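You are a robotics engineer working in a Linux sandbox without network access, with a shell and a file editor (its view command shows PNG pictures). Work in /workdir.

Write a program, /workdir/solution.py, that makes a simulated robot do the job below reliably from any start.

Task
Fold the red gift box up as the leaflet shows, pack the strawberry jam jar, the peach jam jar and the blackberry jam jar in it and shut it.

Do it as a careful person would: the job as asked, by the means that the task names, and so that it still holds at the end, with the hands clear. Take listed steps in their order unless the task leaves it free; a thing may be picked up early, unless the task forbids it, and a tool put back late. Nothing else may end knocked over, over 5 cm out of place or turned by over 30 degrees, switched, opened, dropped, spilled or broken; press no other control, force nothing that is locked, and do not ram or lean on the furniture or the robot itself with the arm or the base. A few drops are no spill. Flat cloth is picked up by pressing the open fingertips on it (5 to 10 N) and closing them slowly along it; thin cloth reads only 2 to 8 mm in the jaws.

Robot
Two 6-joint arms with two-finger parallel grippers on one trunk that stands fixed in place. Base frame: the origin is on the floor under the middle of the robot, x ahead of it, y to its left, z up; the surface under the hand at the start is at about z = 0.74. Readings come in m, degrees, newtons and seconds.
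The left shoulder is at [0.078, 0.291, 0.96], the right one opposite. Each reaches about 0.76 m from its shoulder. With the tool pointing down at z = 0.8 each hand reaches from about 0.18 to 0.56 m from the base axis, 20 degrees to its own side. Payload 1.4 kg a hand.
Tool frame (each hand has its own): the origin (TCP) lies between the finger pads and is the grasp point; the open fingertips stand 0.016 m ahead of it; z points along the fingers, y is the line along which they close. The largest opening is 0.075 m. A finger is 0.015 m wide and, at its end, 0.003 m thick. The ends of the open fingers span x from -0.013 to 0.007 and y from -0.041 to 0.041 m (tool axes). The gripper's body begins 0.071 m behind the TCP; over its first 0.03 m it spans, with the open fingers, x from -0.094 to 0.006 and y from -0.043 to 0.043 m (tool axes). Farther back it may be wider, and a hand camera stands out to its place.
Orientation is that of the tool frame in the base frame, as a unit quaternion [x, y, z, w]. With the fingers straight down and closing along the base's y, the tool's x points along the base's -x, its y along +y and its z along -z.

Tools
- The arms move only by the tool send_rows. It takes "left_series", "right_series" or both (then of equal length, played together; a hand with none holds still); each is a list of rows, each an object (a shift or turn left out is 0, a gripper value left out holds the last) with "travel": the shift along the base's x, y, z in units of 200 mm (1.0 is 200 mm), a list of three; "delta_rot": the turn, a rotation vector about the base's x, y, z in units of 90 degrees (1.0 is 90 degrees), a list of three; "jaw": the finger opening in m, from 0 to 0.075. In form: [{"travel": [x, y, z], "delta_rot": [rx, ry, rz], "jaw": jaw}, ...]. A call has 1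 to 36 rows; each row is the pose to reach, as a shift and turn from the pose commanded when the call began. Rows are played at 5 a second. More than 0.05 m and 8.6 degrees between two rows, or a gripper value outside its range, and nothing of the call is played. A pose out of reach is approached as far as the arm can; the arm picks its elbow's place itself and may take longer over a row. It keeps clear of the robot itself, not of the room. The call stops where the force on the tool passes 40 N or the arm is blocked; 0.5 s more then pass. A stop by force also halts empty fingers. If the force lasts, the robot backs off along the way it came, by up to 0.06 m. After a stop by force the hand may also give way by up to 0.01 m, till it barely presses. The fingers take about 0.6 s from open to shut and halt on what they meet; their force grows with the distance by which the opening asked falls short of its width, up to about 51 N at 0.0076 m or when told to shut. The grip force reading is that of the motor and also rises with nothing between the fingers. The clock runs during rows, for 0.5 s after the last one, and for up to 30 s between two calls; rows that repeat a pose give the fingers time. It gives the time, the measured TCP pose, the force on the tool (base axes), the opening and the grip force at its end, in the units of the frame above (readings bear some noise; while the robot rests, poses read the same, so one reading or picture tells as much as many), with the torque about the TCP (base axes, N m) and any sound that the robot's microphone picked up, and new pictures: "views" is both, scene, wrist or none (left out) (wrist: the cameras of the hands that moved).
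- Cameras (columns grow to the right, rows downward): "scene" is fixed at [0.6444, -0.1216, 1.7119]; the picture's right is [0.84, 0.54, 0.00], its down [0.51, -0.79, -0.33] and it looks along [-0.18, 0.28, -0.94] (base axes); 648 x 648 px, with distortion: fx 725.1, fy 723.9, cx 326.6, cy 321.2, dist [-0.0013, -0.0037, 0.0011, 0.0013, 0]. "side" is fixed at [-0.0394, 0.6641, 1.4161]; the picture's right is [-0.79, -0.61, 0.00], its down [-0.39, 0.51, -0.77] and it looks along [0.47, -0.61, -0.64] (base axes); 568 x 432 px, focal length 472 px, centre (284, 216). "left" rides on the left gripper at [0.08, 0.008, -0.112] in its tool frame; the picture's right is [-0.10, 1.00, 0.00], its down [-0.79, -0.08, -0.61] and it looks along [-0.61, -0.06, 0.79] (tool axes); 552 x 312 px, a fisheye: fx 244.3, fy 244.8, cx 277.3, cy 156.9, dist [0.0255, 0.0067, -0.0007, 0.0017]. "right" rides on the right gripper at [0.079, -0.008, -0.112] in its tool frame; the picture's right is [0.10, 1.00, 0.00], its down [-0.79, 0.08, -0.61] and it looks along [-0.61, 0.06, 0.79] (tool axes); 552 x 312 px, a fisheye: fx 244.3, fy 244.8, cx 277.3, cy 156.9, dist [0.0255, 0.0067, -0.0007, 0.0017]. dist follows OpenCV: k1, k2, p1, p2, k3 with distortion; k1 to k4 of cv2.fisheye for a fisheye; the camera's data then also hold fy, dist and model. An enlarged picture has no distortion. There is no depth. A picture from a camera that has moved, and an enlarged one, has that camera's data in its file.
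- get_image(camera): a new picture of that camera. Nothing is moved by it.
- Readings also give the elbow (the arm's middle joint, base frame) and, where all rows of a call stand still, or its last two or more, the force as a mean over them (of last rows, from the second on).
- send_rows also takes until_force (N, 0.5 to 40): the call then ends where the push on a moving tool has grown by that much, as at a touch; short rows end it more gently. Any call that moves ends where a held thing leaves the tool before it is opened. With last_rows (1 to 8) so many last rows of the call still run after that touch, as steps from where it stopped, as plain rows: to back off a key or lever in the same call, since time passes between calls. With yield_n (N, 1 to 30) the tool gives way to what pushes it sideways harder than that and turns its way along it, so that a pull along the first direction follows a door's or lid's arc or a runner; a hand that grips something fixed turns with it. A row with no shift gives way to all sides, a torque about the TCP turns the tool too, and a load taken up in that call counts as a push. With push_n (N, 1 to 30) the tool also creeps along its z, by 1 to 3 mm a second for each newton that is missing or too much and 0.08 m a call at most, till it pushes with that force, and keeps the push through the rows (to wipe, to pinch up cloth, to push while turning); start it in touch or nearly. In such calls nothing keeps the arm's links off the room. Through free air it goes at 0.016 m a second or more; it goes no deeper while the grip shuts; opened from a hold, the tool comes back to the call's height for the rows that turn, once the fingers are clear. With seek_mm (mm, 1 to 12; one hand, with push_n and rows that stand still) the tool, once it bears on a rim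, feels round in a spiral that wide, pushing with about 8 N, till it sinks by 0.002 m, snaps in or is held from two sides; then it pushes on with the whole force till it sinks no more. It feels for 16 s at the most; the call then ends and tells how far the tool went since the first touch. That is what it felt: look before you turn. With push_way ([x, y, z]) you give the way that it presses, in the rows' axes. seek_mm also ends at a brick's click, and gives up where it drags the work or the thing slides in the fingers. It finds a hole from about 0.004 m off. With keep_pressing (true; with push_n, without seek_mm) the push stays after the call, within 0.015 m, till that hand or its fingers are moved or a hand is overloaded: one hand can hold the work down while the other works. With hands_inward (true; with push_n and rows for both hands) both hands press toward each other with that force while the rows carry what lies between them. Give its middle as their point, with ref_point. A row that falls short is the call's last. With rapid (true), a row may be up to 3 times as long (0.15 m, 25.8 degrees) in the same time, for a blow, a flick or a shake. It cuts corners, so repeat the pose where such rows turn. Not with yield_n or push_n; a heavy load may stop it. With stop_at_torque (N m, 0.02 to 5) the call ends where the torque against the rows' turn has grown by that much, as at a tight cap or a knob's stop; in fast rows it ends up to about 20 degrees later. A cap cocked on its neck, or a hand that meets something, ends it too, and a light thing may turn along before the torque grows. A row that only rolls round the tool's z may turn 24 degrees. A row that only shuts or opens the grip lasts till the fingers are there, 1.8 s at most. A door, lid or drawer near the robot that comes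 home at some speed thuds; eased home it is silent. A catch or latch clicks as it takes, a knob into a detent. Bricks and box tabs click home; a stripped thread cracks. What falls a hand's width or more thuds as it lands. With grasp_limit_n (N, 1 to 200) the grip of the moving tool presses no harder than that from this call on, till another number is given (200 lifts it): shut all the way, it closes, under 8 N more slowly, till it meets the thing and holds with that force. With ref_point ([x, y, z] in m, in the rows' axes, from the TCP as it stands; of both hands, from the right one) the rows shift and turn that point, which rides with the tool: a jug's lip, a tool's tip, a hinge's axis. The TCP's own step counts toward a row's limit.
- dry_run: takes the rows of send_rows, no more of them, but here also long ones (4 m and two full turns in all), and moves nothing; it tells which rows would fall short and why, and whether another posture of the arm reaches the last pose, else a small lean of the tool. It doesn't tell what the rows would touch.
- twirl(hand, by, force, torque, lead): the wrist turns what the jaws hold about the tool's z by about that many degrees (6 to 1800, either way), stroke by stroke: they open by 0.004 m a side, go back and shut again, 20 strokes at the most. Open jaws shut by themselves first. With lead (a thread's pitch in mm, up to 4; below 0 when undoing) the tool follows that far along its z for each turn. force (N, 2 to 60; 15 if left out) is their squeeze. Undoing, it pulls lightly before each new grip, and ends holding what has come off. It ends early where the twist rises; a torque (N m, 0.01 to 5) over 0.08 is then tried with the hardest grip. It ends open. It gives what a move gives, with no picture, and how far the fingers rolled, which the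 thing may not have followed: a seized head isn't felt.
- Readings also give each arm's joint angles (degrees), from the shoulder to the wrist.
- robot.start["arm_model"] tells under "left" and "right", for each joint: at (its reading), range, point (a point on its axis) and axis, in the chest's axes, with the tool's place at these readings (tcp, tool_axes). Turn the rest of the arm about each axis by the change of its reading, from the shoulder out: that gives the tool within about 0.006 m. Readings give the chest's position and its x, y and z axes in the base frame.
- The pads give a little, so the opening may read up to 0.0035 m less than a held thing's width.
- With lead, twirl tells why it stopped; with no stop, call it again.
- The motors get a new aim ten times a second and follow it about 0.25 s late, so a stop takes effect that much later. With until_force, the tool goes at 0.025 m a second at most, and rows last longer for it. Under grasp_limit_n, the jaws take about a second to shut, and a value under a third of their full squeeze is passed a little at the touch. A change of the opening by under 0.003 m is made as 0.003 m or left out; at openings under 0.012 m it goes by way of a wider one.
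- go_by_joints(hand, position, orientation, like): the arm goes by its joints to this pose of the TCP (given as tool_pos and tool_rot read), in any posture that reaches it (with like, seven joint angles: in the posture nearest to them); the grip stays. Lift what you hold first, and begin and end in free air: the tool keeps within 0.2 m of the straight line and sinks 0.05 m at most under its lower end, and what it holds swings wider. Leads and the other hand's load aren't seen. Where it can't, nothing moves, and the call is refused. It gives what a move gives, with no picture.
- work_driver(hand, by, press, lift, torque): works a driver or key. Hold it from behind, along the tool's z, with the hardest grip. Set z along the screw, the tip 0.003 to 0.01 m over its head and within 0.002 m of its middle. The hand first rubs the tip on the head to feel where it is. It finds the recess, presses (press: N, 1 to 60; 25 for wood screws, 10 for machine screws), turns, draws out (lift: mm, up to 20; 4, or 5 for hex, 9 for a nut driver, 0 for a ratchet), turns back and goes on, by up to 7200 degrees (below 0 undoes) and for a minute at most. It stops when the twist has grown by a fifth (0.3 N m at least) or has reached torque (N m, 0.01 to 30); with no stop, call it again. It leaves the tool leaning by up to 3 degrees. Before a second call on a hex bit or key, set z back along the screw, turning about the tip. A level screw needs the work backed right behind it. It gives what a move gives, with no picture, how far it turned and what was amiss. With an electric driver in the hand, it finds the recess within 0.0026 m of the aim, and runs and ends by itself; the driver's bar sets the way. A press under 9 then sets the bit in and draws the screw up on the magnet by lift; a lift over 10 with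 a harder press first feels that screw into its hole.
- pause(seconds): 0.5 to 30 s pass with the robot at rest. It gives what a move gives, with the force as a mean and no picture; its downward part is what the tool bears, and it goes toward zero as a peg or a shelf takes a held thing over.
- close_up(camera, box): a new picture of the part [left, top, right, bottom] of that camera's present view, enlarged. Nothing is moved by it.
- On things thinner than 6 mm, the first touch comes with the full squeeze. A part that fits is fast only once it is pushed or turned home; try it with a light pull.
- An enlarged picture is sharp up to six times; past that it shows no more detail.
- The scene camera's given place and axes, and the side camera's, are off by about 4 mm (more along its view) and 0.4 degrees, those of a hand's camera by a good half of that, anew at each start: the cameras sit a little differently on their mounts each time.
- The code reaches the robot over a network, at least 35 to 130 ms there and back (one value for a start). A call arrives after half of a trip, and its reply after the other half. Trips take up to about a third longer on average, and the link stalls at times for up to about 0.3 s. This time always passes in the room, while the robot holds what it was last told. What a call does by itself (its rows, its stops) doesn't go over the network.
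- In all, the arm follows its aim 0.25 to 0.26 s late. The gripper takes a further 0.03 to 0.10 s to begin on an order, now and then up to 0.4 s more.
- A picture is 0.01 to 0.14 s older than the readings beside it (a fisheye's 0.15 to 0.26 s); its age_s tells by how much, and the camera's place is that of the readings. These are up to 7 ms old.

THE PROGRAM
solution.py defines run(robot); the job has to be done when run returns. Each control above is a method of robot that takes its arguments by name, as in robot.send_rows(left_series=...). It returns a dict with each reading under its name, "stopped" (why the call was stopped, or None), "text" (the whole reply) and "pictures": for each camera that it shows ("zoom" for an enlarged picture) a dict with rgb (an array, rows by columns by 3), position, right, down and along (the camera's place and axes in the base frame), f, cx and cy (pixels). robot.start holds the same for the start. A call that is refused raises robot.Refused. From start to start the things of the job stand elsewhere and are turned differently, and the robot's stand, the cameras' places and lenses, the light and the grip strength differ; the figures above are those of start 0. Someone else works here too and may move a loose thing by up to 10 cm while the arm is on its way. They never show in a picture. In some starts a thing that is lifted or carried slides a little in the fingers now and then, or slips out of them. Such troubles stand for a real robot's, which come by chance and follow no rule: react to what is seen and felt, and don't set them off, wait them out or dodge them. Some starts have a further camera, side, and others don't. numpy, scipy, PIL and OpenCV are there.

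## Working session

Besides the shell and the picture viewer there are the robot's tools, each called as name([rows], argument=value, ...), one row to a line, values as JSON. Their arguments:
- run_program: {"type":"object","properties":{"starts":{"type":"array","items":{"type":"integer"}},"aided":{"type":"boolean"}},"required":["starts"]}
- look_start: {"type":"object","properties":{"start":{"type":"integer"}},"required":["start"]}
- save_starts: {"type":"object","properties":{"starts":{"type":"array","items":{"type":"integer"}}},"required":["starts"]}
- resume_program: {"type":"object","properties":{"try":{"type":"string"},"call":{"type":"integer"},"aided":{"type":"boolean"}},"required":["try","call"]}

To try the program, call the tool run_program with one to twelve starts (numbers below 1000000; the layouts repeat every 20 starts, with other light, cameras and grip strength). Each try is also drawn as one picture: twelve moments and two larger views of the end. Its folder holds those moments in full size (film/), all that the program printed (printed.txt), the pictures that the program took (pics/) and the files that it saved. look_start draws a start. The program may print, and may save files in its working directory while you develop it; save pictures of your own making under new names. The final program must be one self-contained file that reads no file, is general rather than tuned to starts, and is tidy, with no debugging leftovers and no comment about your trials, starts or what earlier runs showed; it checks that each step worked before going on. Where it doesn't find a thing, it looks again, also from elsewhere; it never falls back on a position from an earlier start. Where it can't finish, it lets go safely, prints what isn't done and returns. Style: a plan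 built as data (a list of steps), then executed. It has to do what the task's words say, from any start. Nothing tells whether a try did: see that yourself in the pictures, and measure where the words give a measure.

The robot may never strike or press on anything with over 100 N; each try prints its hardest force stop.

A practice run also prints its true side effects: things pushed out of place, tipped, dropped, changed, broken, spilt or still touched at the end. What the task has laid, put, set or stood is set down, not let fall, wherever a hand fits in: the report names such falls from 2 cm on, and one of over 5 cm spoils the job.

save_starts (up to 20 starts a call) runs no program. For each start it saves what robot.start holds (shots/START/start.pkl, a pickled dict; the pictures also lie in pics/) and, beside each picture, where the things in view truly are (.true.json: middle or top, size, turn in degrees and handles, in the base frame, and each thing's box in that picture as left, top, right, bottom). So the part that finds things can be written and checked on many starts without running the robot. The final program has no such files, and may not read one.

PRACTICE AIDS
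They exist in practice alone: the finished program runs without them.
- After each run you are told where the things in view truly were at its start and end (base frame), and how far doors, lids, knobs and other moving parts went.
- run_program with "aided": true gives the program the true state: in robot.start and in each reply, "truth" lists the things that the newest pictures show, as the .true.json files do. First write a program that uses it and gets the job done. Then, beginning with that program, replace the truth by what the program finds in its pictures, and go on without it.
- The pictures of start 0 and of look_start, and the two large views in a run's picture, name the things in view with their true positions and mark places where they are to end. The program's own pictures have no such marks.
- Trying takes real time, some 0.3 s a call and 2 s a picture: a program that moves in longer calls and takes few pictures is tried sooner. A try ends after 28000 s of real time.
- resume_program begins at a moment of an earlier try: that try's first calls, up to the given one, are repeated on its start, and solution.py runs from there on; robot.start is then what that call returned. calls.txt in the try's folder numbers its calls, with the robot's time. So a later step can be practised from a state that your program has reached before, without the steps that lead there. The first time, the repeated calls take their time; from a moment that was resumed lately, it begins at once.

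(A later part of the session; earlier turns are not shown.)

```bash
cd /workdir; cat src/f_room.py src/g_job.py src/h_survey.py
```

```text
# ---------------------------------------------------------------- the room

JAR_WIDTH, JAR_HEIGHT = 42.0, 35.0


class Room:
    """The table's front edge, the loose jars, and how far each spot is from something low or tall."""
    CELL = 5
    XS, YS = np.arange(100, 860, CELL), np.arange(-700, 800, CELL)
    LOW, TALL = TABLE + 14, TABLE + 230

    def __init__(self):
        self.edge, self.jars = 0.0, {}
        self.taken = self.low = np.zeros((len(self.XS), len(self.YS)), bool)
        self.measure()

    def survey(self, view, known):
        """Map what is neither bare table nor among the known pixels; the tray is what lies under the jars."""
        def mapped(image):
            return view.from_above(image, self.XS, self.YS, TABLE) > 0.5
        green = view.rgb[..., 1]
        bare, known = mapped(view.wood & (green > 0.5 * np.median(green[view.wood]))), mapped(known)
        seen = mapped(np.ones(green.shape)) & ~known
        ahead = abs(self.YS) < 450
        share = (bare & seen)[:, ahead].sum(1) / (seen[:, ahead].sum(1) + 5)
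        self.edge = self.XS[np.argmax(share > 0.5)]
        taken = (seen & ~bare & (self.XS[:, None] > self.edge + 10)).astype('u1')
        taken = cv2.morphologyEx(taken, cv2.MORPH_CLOSE, np.ones((5, 5)))
        self.taken = cv2.morphologyEx(taken, cv2.MORPH_OPEN, np.ones((4, 4))) > 0
        cells = np.stack(np.meshgrid(self.XS, self.YS, indexing='ij'), -1)
        self.low = np.any([norm(cells - jar[:2], axis=2) < 115 for jar in self.jars.values()], axis=0)
        self.measure()

    def measure(self):
        self.spaces = [np.minimum(cv2.distanceTransform((~(self.taken & kind)).astype('u1'), cv2.DIST_L2, 5), 99)
                       * self.CELL for kind in (self.low, ~self.low)]

    def clearance(self, points):
        """Each point's distance from the things on the table."""
        i, j = (np.clip(np.round((points[..., k] - axis[0]) / self.CELL), 0, len(axis) - 1).astype(int)
                for k, axis in enumerate((self.XS, self.YS)))
        things = [(space[i, j], top) for space, top in zip(self.spaces, (self.LOW, self.TALL))]
        things += [(norm(points[..., :2] - top[:2], axis=-1) - JAR_WIDTH / 2, top[2]) for top in self.jars.values()]
        return np.min([np.hypot(np.maximum(beside, 0), np.maximum(points[..., 2] - top, 0))
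                       for beside, top in things], axis=0)


class Space:
    """What one arm has to keep clear of."""

    def __init__(self, job, hand):
        self.arm, self.room, other = job.arms[hand], job.room, job.arms[OTHER[hand]]
        self.shoulders = np.array([arm.chain.points[0, :2] for arm in job.arms.values()])
        self.trees = [cKDTree(points) for points in (*other.body(other.q, other.gap), surface(job.angles, job.B))]

    def from_trunk(self, q, gap):
        """How far the hand stays out of the space that the robot keeps free round its stand and shoulders."""
        points = apply(self.arm.chain.tool(q), hand_points(round(gap)))
        stand = np.hypot(np.maximum(points[:, 0] - 155, 0), np.maximum(points[:, 2] - 895, 0)) - 18
        columns = np.hypot(cdist(points[:, :2], self.shoulders).min(1), np.maximum(points[:, 2] - 1050, 0)) - 100
        return min(stand.min(), columns.min())

    def ease(self, aims):
        """The least room (mm, or degrees of a joint) that the arm has at these aims, box and other arm aside."""
        least = np.inf
        for aim in aims:
            q, gap = self.arm.posture(aim.T), aim.jaw or 0
            if q is None:
                return -99
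            points = apply(aim.T, hand_points(round(gap))[::2])
            wrist = self.arm.chain.links(q)[1][3:]
            least = min(least, self.arm.chain.margin(q), self.from_trunk(q, gap) + 5,
                        self.room.clearance(points).min() - 3, self.room.clearance(wrist).min() - LINK_RADIUS + 5)
        return least

    def clearance(self, q, gap):
        hand, links = self.arm.body(q, gap)
        found = [hand[:, 2].min() - TABLE, self.from_trunk(q, gap) + 8]
        for points, radius in ((hand, 0), (links, LINK_RADIUS)):
            found.append(self.room.clearance(points).min() - radius)
            for tree, thickness in zip(self.trees, (18, 18 + LINK_RADIUS, CARD / 2)):
                near = tree.query(points, distance_upper_bound=radius + thickness + 30)[0].min()
                found.append(near - radius - thickness)
        return min(found)

    def route(self, start, goal, gap):
        """Postures that lead from start to goal, with straight joint moves between them."""
        chain, stops = self.arm.chain, [start, goal]
        for q in (start, goal):
            T = chain.tool(q)
            level = (T[:3, 3] - chain.points[0]) * [1, 1, 0]
            upright = pose(lean(X, 0, -level), T[:3, 3])
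            home = (np.array([330, chain.points[0, 1] * 1.25, 1000]) - T[:3, 3])
            for back, move, straighten in ((45, 0 * Z, 0), (0, 50 * Z, 0), (50, 60 * Z, 0), (110, 20 * Z, 0),
                                           (0, 130 * Z, 0.3), (40, 170 * Z, 0.6), (0, home, 0), (0, home, 1)):
                stops.append(chain.posture(shift(move) @ blend(T, upright, straighten) @ shift(0, 0, -back)))
        for t, up in product((0.3, 0.7), (0, 70)):
            stops.append(chain.posture(shift(0, 0, up) @ blend(chain.tool(start), chain.tool(goal), t)))
        stops = np.array(stops[:2] + [q for q in stops[2:] if chain.margin(q) > 3])
        at_ends = np.array([self.clearance(q, gap) for q in (start, goal)]) - 2
        weight = np.array([8, 8, 6, 4, 4, 1.5])     # about how many mm the hand goes for a degree of each joint

        def is_free(a, b, slack):
            way = np.linspace(a, b, int(norm((b - a) * weight) / 18) + 2)
            needed = np.minimum(14, (at_ends + 0.12 * cdist(way * weight, stops[:2] * weight)).min(1)) - slack
            return all(self.clearance(way[k], gap) > needed[k] for k in np.argsort(np.arange(len(way)) % 4))
        for slack in (0, 4, 9):
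            costs, free = cdist(stops, stops, 'chebyshev') + 10, set()
            while (before := dijkstra(costs, indices=0, return_predecessors=True)[1])[1] >= 0:
                path = [1]
                while path[0]:
                    path.insert(0, before[path[0]])
                for leg in zip(path, path[1:]):
                    if leg not in free and not is_free(*stops[list(leg)], slack):
                        costs[leg] = np.inf
                        break
                    free.add(leg)
                else:
                    return stops[path[1:]]
        raise Trouble(f'no free way for the {self.arm.side} arm')


# ---------------------------------------------------------------- the job

def expect(fact, otherwise):
    if not fact:
        raise Trouble(otherwise)


class Job:
    """What the robot knows, and the moves that the steps share.  Aims are given in the box frame."""

    def __init__(self, robot):
        self.robot, self.rig, self.room = robot, Rig(robot), Room()
        self.arms = self.rig.arms
        self.B, self.angles = None, dict(FLAT)
        self.scene, self.scene_fix = robot.start['pictures']['scene'], np.eye(4)
        self.done = set()   # what is finished, of all that cannot be seen at a glance
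        self.holds = {}     # what each hand is holding the box by

    def view(self, camera):
        picture = self.robot.get_image(camera=camera)['pictures'][camera]
        if camera not in HANDS:
            return View(picture, self.scene_fix @ camera_pose(picture))
        arm = self.arms[camera]
        return View(picture, arm.camera(arm.q, arm.row.way, arm.row.push))

    def close_up(self, points):
        """An enlarged scene picture of these points."""
        pixels, size = View(self.scene).project(points), np.array(self.scene['rgb'].shape[1::-1])
        half = min(np.ptp(pixels, axis=0).max() / 2 + 12, size.min() / 2 - 1)
        middle = np.clip((pixels.min(0) + pixels.max(0)) / 2, half, size - 1 - half)
        box = [int(edge) for edge in (*(middle - half), *(middle + half))]
        picture = self.robot.close_up(camera='scene', box=box)['pictures']['zoom']
        return View(picture, self.scene_fix @ camera_pose(picture))

    def look(self, hand=None, **doubts):
        pass

    def tool(self, hand):
        return inv(self.B) @ self.arms[hand].now

    def move(self, hand, aims, **options):
        return self.rig.move(hand, [placed(self.B, aim) for aim in aims], **options)

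    def travel(self, hand, aim):
        """Go through free air to an aim in the base frame."""
        arm = self.arms[hand]
        q = arm.posture(aim.T)
        expect(q is not None, f'out of the {hand} arm\'s reach')
        route = Space(self, hand).route(arm.row.q, arm.solve(aim.T, q), arm.gap)
        self.rig.swing({hand: route}, aim.jaw, grasp_limit_n=10 if aim.jaw == 0 else 200)

    def approach(self, hand, aim):
        """Go to an aim near the box and look; follow the box if it is no longer where it was."""
        self.let_go(hand)
        for _ in range(4):
            before = self.B
            self.travel(hand, placed(self.B, aim))
            self.look(hand)
            if apart(before @ aim.T, self.B @ aim.T)[0] < 12:
                return
        raise Trouble('the box does not stay put')

    def park(self, hand):
        self.let_go(hand)
        self.travel(hand, parking(hand))

    def pinch(self, hand, force, low=1.2, high=4.2):
        """Shut the fingers, and check that they hold card of about this thickness."""
        gap = self.rig.grip(hand, 0, force, rows=5)
        expect(low < gap < high, f'the {hand} fingers shut to {gap:.1f} mm')

    def let_go(self, hand, distance=55):
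        """End a hold: stop pressing, open and draw back."""
        if self.holds.pop(hand, None):
            here = Aim(self.arms[hand].now)
            self.rig.move(hand, [here], rest=0)
            if self.arms[hand].gap > 1:
                expect(self.rig.grip(hand, 28) > 24, f'the {hand} fingers do not open')
            self.rig.move(hand, [backed(here, distance)], speed=14, rest=0)

    def room_for_box(self, B, angles):
        """How far the box at B is from other things, and from tipping off the table."""
        return min(self.room.clearance(surface(angles, B)[::5]).min(), B[0, 3] - self.room.edge - 35)

    def choose_place(self, station):
        """The place nearest to a station's own at which the box and the arms have room for its work."""
        spaces = {hand: Space(self, hand) for hand in HANDS}
        offsets = np.array(list(product(range(-60, 61, 10), range(-60, 76, 15), (-10, -5, 0, 5, 10))))
        costs = norm(offsets * [0.06, 0.04, 0.25], axis=1)
        best, best_worth = None, -np.inf
        for k in np.argsort(costs):
            B = on_table(*(station.place + offsets[k]))
            worth = min(8, self.room_for_box(B, station.angles) * 2 - 16) - costs[k]
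            for hand, aim in station.uses:
                if worth > best_worth:
                    worth = min(worth, spaces[hand].ease([placed(B, aim)]) - costs[k])
            if worth > best_worth:
                best, best_worth = station.place + offsets[k], worth
            if 8 - costs[k] < best_worth:
                break
        return best

    def carry(self, hand, aim, station):
        """Slide the box to a station by the pinch that aim stands for."""
        start, goal, space = place_of(self.B), self.choose_place(station), Space(self, hand)

        def way(lead, turn_lead):
            t = np.linspace(0, 1, 13)[:, None]
            return [on_table(*place) for place in start + (goal - start) * (1 - (1 - t) ** [1, lead, turn_lead])]

        def room(places):
            return min(15, *(min(self.room_for_box(B, self.angles), space.ease([placed(B, aim)]) + 6)
                             for B in places[1:-1]))
        places = max((way(*leads) for leads in ((1, 1), (2, 1), (4, 0.8), (1, 2), (0.7, 3))), key=room)
        self.B = places[-1]
        self.rig.move(hand, [placed(shift(0, 0, 2.5) @ B, aim) for B in places] + [placed(self.B, aim)], speed=15)


Station = namedtuple('Station', 'place angles uses')    # where the box is wanted, its shape, the hands' poses there


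def parking(hand):
    s = 1 if hand == 'left' else -1
    return Aim(pose(lean(X, 0, (-0.6, -0.8 * s)), (230, 540 * s, 980)))


# ---------------------------------------------------------------- getting ready

def arms_in(job, view):
    """The pixels that the arms may cover."""
    mask = np.zeros(view.red.shape, 'u1')
    for arm in job.arms.values():
        for points, radius in zip(arm.body(arm.q, arm.gap), (25, 65)):
            for pixel, distance in zip(view.project(points), norm(points - view.T[:3, 3], axis=1)):
                centre = tuple(int(c) for c in np.clip(pixel, -999, 1999))
                cv2.circle(mask, centre, int(radius * view.picture['f'] / distance), 1, -1)
    return mask


def survey(job):
    """Clear the view, find the blank and the jars, and map the table."""
    job.rig.swing({hand: [arm.chain.posture(parking(hand).T)] for hand, arm in job.arms.items()}, OPEN)
    job.scene_fix = np.eye(4)
    view = job.view('scene')
    place, _, _, share = fit_box([view], search_box(view, FLAT), FLAT, {})
    expect(share > 0.5, 'the blank is not in sight')
    job.B = on_table(*place)
    job.true_up()
    zoom = job.close_up(surface(FLAT, job.B))
    T, agreeing = locate_camera(zoom, job.B, (24, 12, 6, 3, 3), [4, 4, 8, 0.4, 0.4, 0.4])
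    expect(agreeing > 80, 'the blank does not have the shape in the leaflet')
    job.scene_fix = T @ inv(zoom.T)
    view.T = job.scene_fix @ view.T
    job.find_jars()
    job.room.survey(view, cv2.dilate(view.draw(frames(FLAT, job.B)), np.ones((7, 7))) | arms_in(job, view))


def viewpoints(job, hand, count):
    """Postures, as unlike each other as may be, from which a hand's camera sees most of the blank."""
    arm, space, lens = job.arms[hand], Space(job, hand), View(job.robot.start['pictures'][hand])
    card = surface(FLAT, job.B)[::20]
    middle = (card.mean(0) + [380, 230 if hand == 'left' else 50, TABLE]) / 2
    size, found = np.array(lens.red.shape[::-1]), []
    for u in np.random.default_rng(0).uniform(-1, 1, (300, 6)):
        aim = at(middle + u[:3] * [90, 90, 22] + 98 * Z, lean(heading(180 * u[3]), 55 * abs(u[4]),
                                                            heading(180 + 100 * u[5])), jaw=OPEN)
        pixels = lens.project(card, aim.T @ arm.mount) / size
        in_sight = (abs(pixels - [0.5, 0.33]) < [0.43, 0.31]).all(1).mean() > 0.5
        if in_sight and space.ease([aim]) > 12 and space.clearance(arm.posture(aim.T), OPEN) > 28:
            found.append(arm.posture(aim.T))
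    expect(len(found) >= count, f'the {hand} camera cannot be brought over the blank')
    scaled = np.array(found) * [2, 2, 2, 1, 1, 0.6]
    chosen = [norm(scaled - scaled.mean(0), axis=1).argmin()]
    while len(chosen) < count:
        chosen.append(cdist(scaled, scaled[chosen]).min(1).argmax())
    tour = [arm.q]
    while chosen:
        chosen.sort(key=lambda k: abs(found[k] - tour[-1]).max())
        tour.append(found[chosen.pop(0)])
    return tour[1:]


def calibrate(job, hand):
    """Learn where an arm truly is, from how its camera sees the blank."""
    arm, sightings = job.arms[hand], []
    job.look()
    B = job.B
    for q in viewpoints(job, hand, 8):
        job.rig.swing({hand: Space(job, hand).route(arm.row.q, q, OPEN)}, rest=3)
        view = job.view(hand)
        for reaches in ((30, 20, 12, 6, 3, 3), (3, 2)):
            view.T, agreeing = locate_camera(view, B, reaches, [10, 10, 10, 3.5, 3.5, 3.5])
        if agreeing > 60:
            sightings.append((arm.q, arm.row.way, view.T))
    job.park(hand)
    job.look()
    expect(apart(B, job.B)[0] < 2 and apart(B, job.B)[1] < 1, 'the blank was moved meanwhile')
    expect(len(sightings) >= 5, f'the {hand} camera hardly saw the blank')

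    def misses(errors):
        cameras = [(arm.camera(q, way, errors=errors), T) for q, way, T in sightings]
        return np.hstack([np.r_[C[:3, 3] - T[:3, 3], 2 * turn_of(C[:3, :3] @ T[:3, :3].T)] for C, T in cameras])
    rough = solve_robustly(misses, ERROR_MEAN, 20.0, ERROR_SPREAD * 20, ERROR_MEAN, rounds=2)[0]
    errors, miss, _ = solve_robustly(misses, rough, 0.7, ERROR_SPREAD, ERROR_MEAN)
    expect(np.median(abs(miss)) < 0.9, f'the pictures of the {hand} camera disagree')
    arm.errors = errors


# ---------------------------------------------------------------- turning the blank

def turned(v, angle):
    c, s = cos(angle), sin(angle)
    return np.stack([v[..., 0] * c - v[..., 1] * s, v[..., 0] * s + v[..., 1] * c], -1)


def slide(spot, way, step=15, count=12):
    """The places (x, y, yaw) that the blank goes through while it is pushed square on at a spot of its edge."""
    middle, gyration = np.array([0, 45]), 135
    lever = spot - middle
    spin = (lever[0] * way[1] - lever[1] * way[0]) / gyration ** 2
    scale = step / norm(way + spin * turned(lever, 90))
    yaws = np.degrees(spin * scale * np.arange(count + 1))
    steps = turned((way - spin * turned(middle, 90)) * scale, (yaws[1:] + yaws[:-1]) / 2)
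    return np.c_[np.vstack([(0, 0), steps.cumsum(0)]), yaws]


PUSH_SPOTS, PUSH_WAYS = np.array([((e * x, y), (e * u, v)) for e in END for x, y, u, v in (
    (185, -42.1, 0, 1), (185, 42.1, 0, -1), (211, 22, -1, 0), (211, -22, -1, 0), (129.4, -66, -1, 0),
    (129.4, 66, -1, 0), (74.6, 207, -1, 0), (100, 180.1, -0.33, -0.94), (30, 245.2, 0, -1), (10, 245.2, 0, -1),
    (28, -104.2, 0, 1), (55, -104.2, 0, 1), (82, -104.2, 0, 1))]).swapaxes(0, 1)
SLIDES = np.array([slide(*push) for push in zip(PUSH_SPOTS, PUSH_WAYS)])
HULL = polyline([*(corners := cv2.convexHull(surface(FLAT)[:, :2].astype('f4'))[:, 0]), corners[0]], 40)


def at_edge(push, step, side, off=3, height=0.5):
    """The shut fingertips off a spot of the edge, after so many steps of the push."""
    way, (x, y, yaw) = np.r_[PUSH_WAYS[push], 0], SLIDES[push, step]
    aim = at(np.r_[PUSH_SPOTS[push], height] - off * way, lean(way, 0, side * np.cross(way, Z)), jaw=0)
    return placed(pose(rot(Z, yaw), (x, y, 0)), aim)


def plan_push(job, goal):
    """The first of a few pushes that bring the blank nearest to the goal: (spot, steps, camera side), or None."""
    def cost(places):
        return norm((places - goal) * [1, 0.7, 2.6], axis=-1)

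    def on_map(places, points):
        flat = places[..., None, :2] + turned(points, places[..., None, 2])
        return np.concatenate([flat, np.full((*flat.shape[:-1], 1), TABLE)], -1)

    def room(places):
        return np.minimum(job.room.clearance(on_map(places, HULL)).min(-1) - 12, places[..., 0] - job.room.edge - 50)
    space, now = Space(job, 'left'), place_of(job.B)
    ease = np.array([[[space.ease([placed(job.B, at_edge(push, step, side, 12, height))])
                       for step, height in ((0, 50), (0, 1), (4, 1), (8, 1), (12, 1))] for side in (-1, 1)]
                     for push in range(len(SLIDES))])
    ease = np.minimum.accumulate(ease, axis=2)[..., 1 + (np.arange(13) + 3) // 4]
    floor = min(0, room(now)) - 2
    states, firsts, best = now[None], [None], (cost(now), None)
    for level in range(4):
        start = states[:, None, None]
        places = np.concatenate([start[..., :2] + turned(SLIDES[..., :2], start[..., 2]),
                                 start[..., 2:] + SLIDES[..., 2:]], -1)
        finger = on_map(places, (PUSH_SPOTS - 15 * PUSH_WAYS)[:, None, None])[..., 0, :]
        fine = (room(places) > floor) & (finger[..., 0] > job.room.edge + 5)
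        if level:
            fine &= (finger[..., 0] > 235) & (norm(finger[..., :2] - space.shoulders[0], axis=-1) < 455)
            fine &= job.room.clearance(finger) > 45
        else:
            fine &= ease.max(1) > 4
        costs = np.where(np.logical_and.accumulate(fine, -1) & (np.arange(13) > 0), cost(places), np.inf)
        kept = {}
        for index in zip(*np.unravel_index(np.argsort(costs, None)[:2000], costs.shape)):
            if costs[index] < np.inf and len(kept) < 40:
                kept.setdefault(tuple((places[index] / [25, 25, 8]).round()), index)
        if not kept:
            break
        states = np.array([places[index] for index in kept.values()])
        firsts = [firsts[k] or (push, steps, 2 * ease[push, :, steps].argmax() - 1) for k, push, steps in kept.values()]
        best = min(best, (cost(states[0]) + 8 * (level + 1), firsts[0]), key=lambda option: option[0])
    return best[1]


def turn_blank(job, station):
    """Push the flat blank by its edges until it lies at the station."""
    hand, goal = 'left', job.choose_place(station)
    job.look()
    for _ in range(14):
        plan = plan_push(job, goal)
        if plan is None:
            break
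        push, steps, side = plan
        before = job.B
        job.travel(hand, placed(job.B, at_edge(push, 0, side, 12, 40)))
        job.look(hand)
        if apart(before, job.B)[0] > 12:
            continue
        job.move(hand, [at_edge(push, 0, side, 12, 9)])
        job.rig.settle(hand, 4)
        job.move(hand, [at_edge(push, 0, side, 12, 0)], speed=3, rest=1)
        job.move(hand, [at_edge(push, step, side) for step in range(steps + 1)], speed=8, rest=3)
        job.move(hand, [at_edge(push, steps, side, 8, 3), at_edge(push, steps, side, 8, 35)], rest=0)
        x, y, yaw = SLIDES[push, steps]
        job.B = job.B @ pose(rot(Z, yaw), (x, y, 0))
        job.look()
    spaces = {hand: Space(job, hand) for hand in HANDS}
    expect(all(spaces[hand].ease([placed(job.B, aim)]) > -2 for hand, aim in station.uses),
           'the blank does not lie where the hands can work on it')
```

```bash
cd /workdir; cat src/i_walls.py src/j_sides.py
```

```text
# ---------------------------------------------------------------- the long walls

CREASES = {'front': (-25, 68), 'tuck': (8, 62), 'innerL': (-5, 72), 'innerR': (-5, 72)}    # where along, opening


def on_crease(panel, roll, height, gap, press=0, inset=4.6, jaw=None):
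    """One fingertip just inside a flat flap's crease, the other beyond its free edge, rolled about the first."""
    crease, out, _ = face(panel, FLAT)
    sweep, camera = (27, -Y) if 'inner' in panel else (0, -X)
    level = lean(-camera, sweep, camera)
    spot = crease * [1, 1, 0] - inset * out - CREASES[panel][0] * camera + height * Z
    return at(spot, rot(np.cross(out, Z), roll) @ level, fingertip(level, -out, gap, 6 * (sweep > 0)),
              -press * Z, gap if jaw is None else jaw)


def lift_flap(job, panel):
    """Bend a flat flap up far enough that a finger will fit under it.

    One finger presses beside the crease, the other squeezes the free edge, and the hand rolls.
    """
    hand, gap = 'left', CREASES[panel][1]
    arm, (crease, out, _) = job.arms[hand], face(panel, FLAT)
    job.approach(hand, on_crease(panel, -3.2, 60, gap))
    job.move(hand, [on_crease(panel, -3.2, 10, gap)])
    job.rig.settle(hand)
    down = on_crease(panel, -3.2, 4, gap)
    middle = at(np.zeros(3), down.T[:3, :3], TIP + 6 * X * ('inner' in panel), -15 * Z)
    job.move(hand, [down, down._replace(push=middle.push)], speed=2)
    job.rig.grip(hand, 0, 7, rows=5)
    held = job.rig.grip(hand, 0, 10, rows=3)
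    inset = (crease - apply(job.tool(hand), fingertip(down.T[:3, :3], -out, held))) @ out
    for roll in (0, 5, 11, 18, 28, 40, 55):
        job.move(hand, [on_crease(panel, roll, 4 + 2 * sin(roll), held, 15, inset, 0)], spin=3, rest=0,
                 grasp_limit_n=min(10 + roll / 7, 13))
        if arm.gap < 35:
            break
    job.move(hand, [on_crease(panel, roll, 8, held, 0, inset, 0)], speed=3, rest=0, grasp_limit_n=10)
    job.rig.grip(hand, OPEN)
    job.move(hand, [on_crease(panel, 0.8 * roll, 40, OPEN, 0, -8), on_crease(panel, 0.4 * roll, 85, OPEN, 0, -8)],
             rest=0)
    expect(roll > 45, f'the edge of the {panel} flap slipped off the finger')
    job.angles[panel] = 20


class Pinch(namedtuple('Pinch', 'panel x reach upright')):
    """A grip on a flap, at x along the box and reach from the crease; upright is the tool's axes when it stands."""

    def aim(self, angles, down=0, slope=None, off=0, jaw=0):
        crease, along, normal = face(self.panel, angles)
        slope = sum(angles.get(name, 0) for name in lineage(self.panel)) if slope is None else slope
        return at(crease + self.x * X + self.reach * along + off * normal,
                  rot(PANELS[self.panel].axis, slope - 90) @ self.upright, np.zeros(3), -down * Z, jaw)

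    def astride(self, angle):
        return self.aim({self.panel: angle}, slope=40, off=1.3, jaw=20)

    def take(self, job, hand):
        """Get the fingers round the flap as it lies, a little raised, and lift it to 40 degrees."""
        job.approach(hand, raised(backed(self.astride(20), 45), 25))
        astride = self.astride(job.angles[self.panel])
        job.move(hand, [backed(astride, 45), backed(astride, 35)])
        job.rig.settle(hand)
        job.move(hand, [astride], speed=8, rest=0)
        job.move(hand, [self.aim({self.panel: 37}, slope=40, jaw=12), self.aim({self.panel: 40}, jaw=12)], speed=5)
        job.holds[hand] = self.panel
        job.pinch(hand, 30)


FRONT_PINCH = Pinch('front', 30, 50.6, lean(X, 25, -X))
TUCK_PINCH = Pinch('tuck', 8, 43.6, lean(X, 42, -X))
CLAMPS = {e: Pinch('front', 60 * e, 46, lean(-e * X, 32, e * X)) for e in END}


def raise_front(job, station):
    """Fold the front wall well past upright, so that it springs back to about upright; then move the box on."""
    hand = 'left'
    FRONT_PINCH.take(job, hand)
    job.move(hand, [FRONT_PINCH.aim({'front': angle}, np.interp(angle, [130, 148], [4, 12]))
                    for angle in np.linspace(40, 148, 20)], spin=4, rest=3)
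    expect(job.arms[hand].gap > 1.2, 'the front wall slipped out of the fingers')
    job.move(hand, [FRONT_PINCH.aim({'front': angle}, down) for angle, down in
                    zip(np.linspace(135, 78, 8), np.linspace(4, 0, 8))], spin=4, rest=0)
    job.angles['front'] = 78
    job.carry(hand, FRONT_PINCH.aim(job.angles), station)
    job.let_go(hand)


def on_base(height, press=0):
    return at(np.array([80, 7, height]), lean(Y, 38, -X), force=-press * Z, jaw=0)


def back_shape(angle):
    """How lid and tuck flap give while the back wall is raised by them."""
    return {'back': angle, 'lid': np.interp(angle, [0, 15, 100, 143], [0, 11, 6, 0]),
            'tuck': np.interp(angle, [0, 15, 50, 100, 143], [40, 30, 25, 5, 8])}


def raise_back(job, station):
    """Fold the back wall over by the tuck flap while the other hand holds the base down; then move the box on."""
    hand = 'left'
    if 'right' not in job.holds:
        job.approach('right', on_base(75))
        job.move('right', [on_base(10)])
        job.move('right', [on_base(5.8), on_base(5.8, 11)], speed=3)
        job.holds['right'] = 'base'
    TUCK_PINCH.take(job, hand)
    job.move(hand, [*(TUCK_PINCH.aim(back_shape(angle)) for angle in np.linspace(0, 102, 28)),
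                    TUCK_PINCH.aim(back_shape(104), 5)], spin=4)
    expect(job.arms[hand].gap > 1.2, 'the tuck flap slipped out of the fingers')
    job.angles.update(back_shape(104))
    job.let_go('right', 110)
    job.park('right')
    job.move(hand, [TUCK_PINCH.aim(back_shape(angle), 4) for angle in np.linspace(106, 150, 14)], spin=4)
    job.angles.update(back=80, lid=0, tuck=22)
    job.move(hand, [*(TUCK_PINCH.aim(back_shape(angle)) for angle in np.linspace(143, 105, 6)),
                    TUCK_PINCH.aim(job.angles)], spin=4, rest=0)
    job.carry(hand, TUCK_PINCH.aim(job.angles), station)
    job.let_go(hand)


def clamp_front(job, e, station=None):
    """Pinch the front wall near one end and stand it upright; slide the box to a station and hold it down."""
    hand, clamp = HAND_AT[e], CLAMPS[e]
    job.let_go(OTHER[hand])
    job.travel(OTHER[hand], placed(job.B, beside(-e)))
    job.approach(hand, raised(backed(clamp.aim(job.angles, jaw=30), 50), 15))
    astride = clamp.aim(job.angles, jaw=30)
    job.move(hand, [backed(astride, 45), astride], speed=12)
    job.holds[hand] = 'front'
    job.pinch(hand, 200)
    job.angles['front'] = 90
    if station:
        job.carry(hand, astride._replace(jaw=0), station)
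    job.move(hand, [astride._replace(push=clamp.aim(job.angles, 4).push, jaw=0), clamp.aim(job.angles, 8)], speed=4)


def beside(e):
    """A place to wait, off one end of the box."""
    return at(np.array([e * 215, 10, 150]), lean((-e, 0.5), 20, (e * 0.7, -1)))


# ---------------------------------------------------------------- the ears

def on_ear(e, wall, angle, wall_angle=None):
    """The shut fingertips on the outside of an ear that is folded by angle; before it if the angle is 0."""
    def way(azimuth):
        return np.array([-e * cos(azimuth), sin(azimuth), 0])
    if wall == 'back':
        f, lead, slope = 1, 38, np.interp(angle, [0, 40, 90, 130, 165], [80, 88, 80, 64, 56])
        azimuth, camera, tilt = (np.interp(angle, [0, 20, 50, 80, 120, 170], values) for values in (
            [15, 28, 40, 45, 48, 48], [275, 283, 295, 295, 270, 245], [57, 57, 55, 55, 55, 53]))
    else:
        f, lead, slope = -1, 22, 88
        azimuth, camera, tilt = np.interp(angle, [90, 160], [5, -22]), *((185, 45) if e > 0 else (355, 30))
    ear = f'{wall} ear{END[e]}'
    T = frames({wall: wall_angle or slope, ear: angle})[ear]
    spot = apply(T, (e * (87.4 + np.interp(angle, [70, 130], [26, 31])), f * 73.6, CARD / 2))
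    spot += -T[:3, 2] * np.interp(angle, [110, 170], [5, 2]) if angle else [0, f * lead, 2]
    push = np.interp(angle, [0, 5, 20, 150, 175], [0, 1, 2.3, 2.3, 1])
    return at(spot, lean(way(azimuth), tilt, way(camera)), force=push * T[:3, 2], jaw=0)


def fold_ear(job, e, wall):
    """Sweep an ear round until it lies against its wall, so that it springs back square."""
    hand, f = HAND_AT[e], 1 if wall == 'back' else -1
    job.approach(hand, placed(shift(35 * e, 12 * f, 35), on_ear(e, wall, 0, job.angles[wall])))
    job.move(hand, [on_ear(e, wall, 0, job.angles[wall])])
    sweep = [on_ear(e, wall, angle) for angle in np.linspace(5, 177 - 5 * f, 12)]
    job.move(hand, sweep, speed=8)
    R = sweep[-1].T[:3, :3]
    job.move(hand, [at(np.array(spot), R) for spot in ((66 * e, 14 * f, 38), (76 * e, 4 * f, 66), (130 * e, 0, 90))],
             rest=0)
    job.angles[f'{wall} ear{END[e]}'] = 91
    if wall == 'back':
        job.angles['back'] = 60


def astride_ear(e, back, ear=90, down=0, jaw=0):
    """The fingers astride the end of a back ear that has been folded in."""
    name = 'back ear' + END[e]
    spot = apply(frames({'back': back, name: ear})[name], (e * 124, 70, CARD / 2))
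    return at(spot, rot(X, back - 90) @ lean(Y, 40, -Y), TIP + 6 * X, -down * Z, jaw)


def hold_ear(job, e):
    """Stand the back wall upright by one of its ears, and hold the box down by it."""
    hand, name = HAND_AT[e], 'back ear' + END[e]
    job.approach(hand, backed(astride_ear(e, job.angles['back'], jaw=28), 55))
    back = job.angles['back']
    job.move(hand, [backed(astride_ear(e, back, job.angles[name], jaw=28), up) for up in (45, 0)], speed=12)
    job.holds[hand] = 'ear'
    job.pinch(hand, 200)
    job.move(hand, [astride_ear(e, *stage) for stage in zip(np.linspace(back, 90, 5), [90] * 5, (2, 3, 4, 6, 8))],
             speed=5, spin=4)
    job.angles.update({'back': 90, name: 90})


# ---------------------------------------------------------------- the side walls

def side_axes(e, tilt, sweep):
    """Tool axes for work on a side wall: tilted outward, and reaching in from the front by sweep."""
    return rot(e * Y, tilt) @ lean(Y, sweep, -Y)


def outward(e, angle):
    """The direction that rises by an angle from pointing out of the box's end."""
    return np.array([e * cos(angle), 0, sin(angle)])


def scoop(e, outer, fold, tilt, lap, off=0):
    """The outer finger under the inner wall's free edge, lapping it by lap."""
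    top = np.interp(fold, [20, 55], [0, 10])
    crease, along, normal = face('inner' + END[e], {'outer' + END[e]: outer, 'top' + END[e]: top,
                                                    'inner' + END[e]: fold - top})
    R, up = side_axes(e, tilt, 15), outward(e, 90 - tilt)
    tip = crease + 58 * along - CARD / 2 * normal - lap * (up if up @ normal > 0 else along)
    return at(tip + off * outward(e, -tilt) - 12 * Y, R, fingertip(R, e * X, 60), jaw=60)


def deep_pinch(e, outer, slope, gap, beyond=0.5, off=0, down=0):
    """The fingers astride the inner wall and the wall's top, their ends at the outer wall's top crease."""
    crease, along, _ = face('outer' + END[e], {'outer' + END[e]: outer})
    R = side_axes(e, 90 - slope, 23)
    tip = crease + 58.5 * along + beyond * outward(e, slope) + (CARD / 2 + off) * outward(e, slope - 90)
    return at(tip - 12 * Y, R, fingertip(R, e * X, max(gap, CARD), 6), -down * Z, gap)


def prop(e, outer, tilt, gap, lap, sweep=30, inward=0, down=0, jaw=None):
    """The outer fingertip on the outer wall, lap below its top."""
    crease, along, normal = face('outer' + END[e], {'outer' + END[e]: outer})
    R, up = side_axes(e, tilt, sweep), outward(e, 90 - tilt)
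    tip = crease + 59 * along - CARD / 2 * normal - lap * (up if up @ normal > 0 else along)
    return at(tip - 10 * Y, R, fingertip(R, e * X, gap, 6), inward * normal - down * Z, gap if jaw is None else jaw)


def before_roll(e, outer):
    return placed(shift(7 * e, 0, 0), prop(e, np.clip(outer, 16, 22), 22, OPEN, 12, 25))


def crease_top(job, e):
    """Lift the side flap and crease it where the wall's top begins, so that it will roll over there."""
    hand, start = HAND_AT[e], scoop(e, 0, 20, 32, 16, off=5)
    job.approach(hand, backed(start, 50))
    job.move(hand, [backed(start, 20)])
    job.rig.settle(hand)
    job.move(hand, [start], speed=8, rest=0)
    job.move(hand, [scoop(e, outer, np.interp(outer, [0, 6], [32, 55]), 32, np.interp(outer, [0, 15], [17, 22]))
                    for outer in (0, 3, 6, 15, 25, 40, 55, 70)], speed=10)
    job.move(hand, [scoop(e, 45, 35, 35, 30), deep_pinch(e, 42, 50, 60, 21, 3), deep_pinch(e, 42, 50, 60, off=2),
                    deep_pinch(e, 42, 48, 8, off=1)], speed=8)
    job.rig.settle(hand, 2)
    job.move(hand, [deep_pinch(e, 42, 46, 3)], rest=0)
    job.pinch(hand, 200)
    job.move(hand, [deep_pinch(e, outer, slope, 0, down=down) for outer, slope, down in
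                    ((33, 65, 0.5), (20, 82, 1), (8, 95, 1.5), (2, 101, 1.5), (0, 105, 1.5))], speed=6, spin=4)
    job.move(hand, [deep_pinch(e, 30, 92, 0), prop(e, 28, 5, 30, 3, 23)], speed=8)
    job.move(hand, [backed(prop(e, 28, 5, 30, 3, 23), 85)], rest=0)
    job.angles.update({'outer' + END[e]: 25, 'top' + END[e]: 46, 'inner' + END[e]: 17})


def roll_side(job, e):
    """Raise the outer wall, roll the inner one over the ears and press its tab home; keep hold of it."""
    hand, start = HAND_AT[e], before_roll(e, job.angles['outer' + END[e]])
    job.approach(hand, raised(backed(start, 45), 35))
    job.move(hand, [backed(start, 40), start], speed=12, rest=0)
    job.move(hand, [prop(e, outer, tilt, OPEN, 10, 25, push) for outer, tilt, push in
                    ((22, 24, 0), (30, 28, 0), (40, 38, 0.5), (55, 50, 1), (70, 58, 2), (80, 62, 2.5), (88, 62, 2.5))], speed=8)
    for tilt, gap, lap, inward, down in ((60, 46, 15, 2.5, 2), (25, 46, 18, 1.5, 2), (10, 43, 20, 1, 1.5),
                                         (0, 30, 28, 0, 1), (0, 20, 33, 0, 0)):
        job.move(hand, [prop(e, 89, tilt, gap, lap, 28, inward, down)], speed=4, rest=1)
        tip = apply(job.tool(hand), fingertip(side_axes(e, 0, 0), e * X, gap, 6))
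        expect(job.arms[hand].gap < gap + 5 and tip[2] < 57, 'the inner wall does not roll over')
    clicks = job.rig.clicks
    for _ in range(3):
        job.move(hand, [prop(e, 97, -7, 9, 36, jaw=0)], speed=4, grasp_limit_n=200)
        job.move(hand, [prop(e, 90, 0, 9, 36, jaw=0)], speed=4)
        job.pinch(hand, 6, 6, 12)
        for down in (7, 10, 13):
            if job.rig.clicks == clicks:
                job.move(hand, [prop(e, 90, 0, 9, 36, down=down, jaw=0)])
        if job.rig.clicks > clicks:
            break
    job.holds[hand] = 'side'
    expect(job.rig.clicks > clicks, 'the tab did not click')
    job.angles.update({name + END[e]: 90 for name in ('outer', 'top', 'inner')})
    job.move(hand, [prop(e, 90, 0, 9, 36, down=8, jaw=0)], grasp_limit_n=30)


def hold_side(job, e, station=None):
    """Pinch a finished side wall, slide the box to a station by it and hold it down."""
    hand, grip = HAND_AT[e], prop(e, 90, 0, 9, 30, 26, jaw=0)
    if job.holds.get(hand) != 'side':
        job.approach(hand, backed(grip._replace(jaw=28), 60))
        job.move(hand, [grip._replace(jaw=28)], speed=12)
        job.holds[hand] = 'side'
        job.pinch(hand, 30, 6, 12)
    if station:
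        job.carry(hand, Aim(job.tool(hand)), station)
    job.move(hand, [Aim(job.tool(hand), prop(e, 90, 0, 9, 30, down=8).push)])
```

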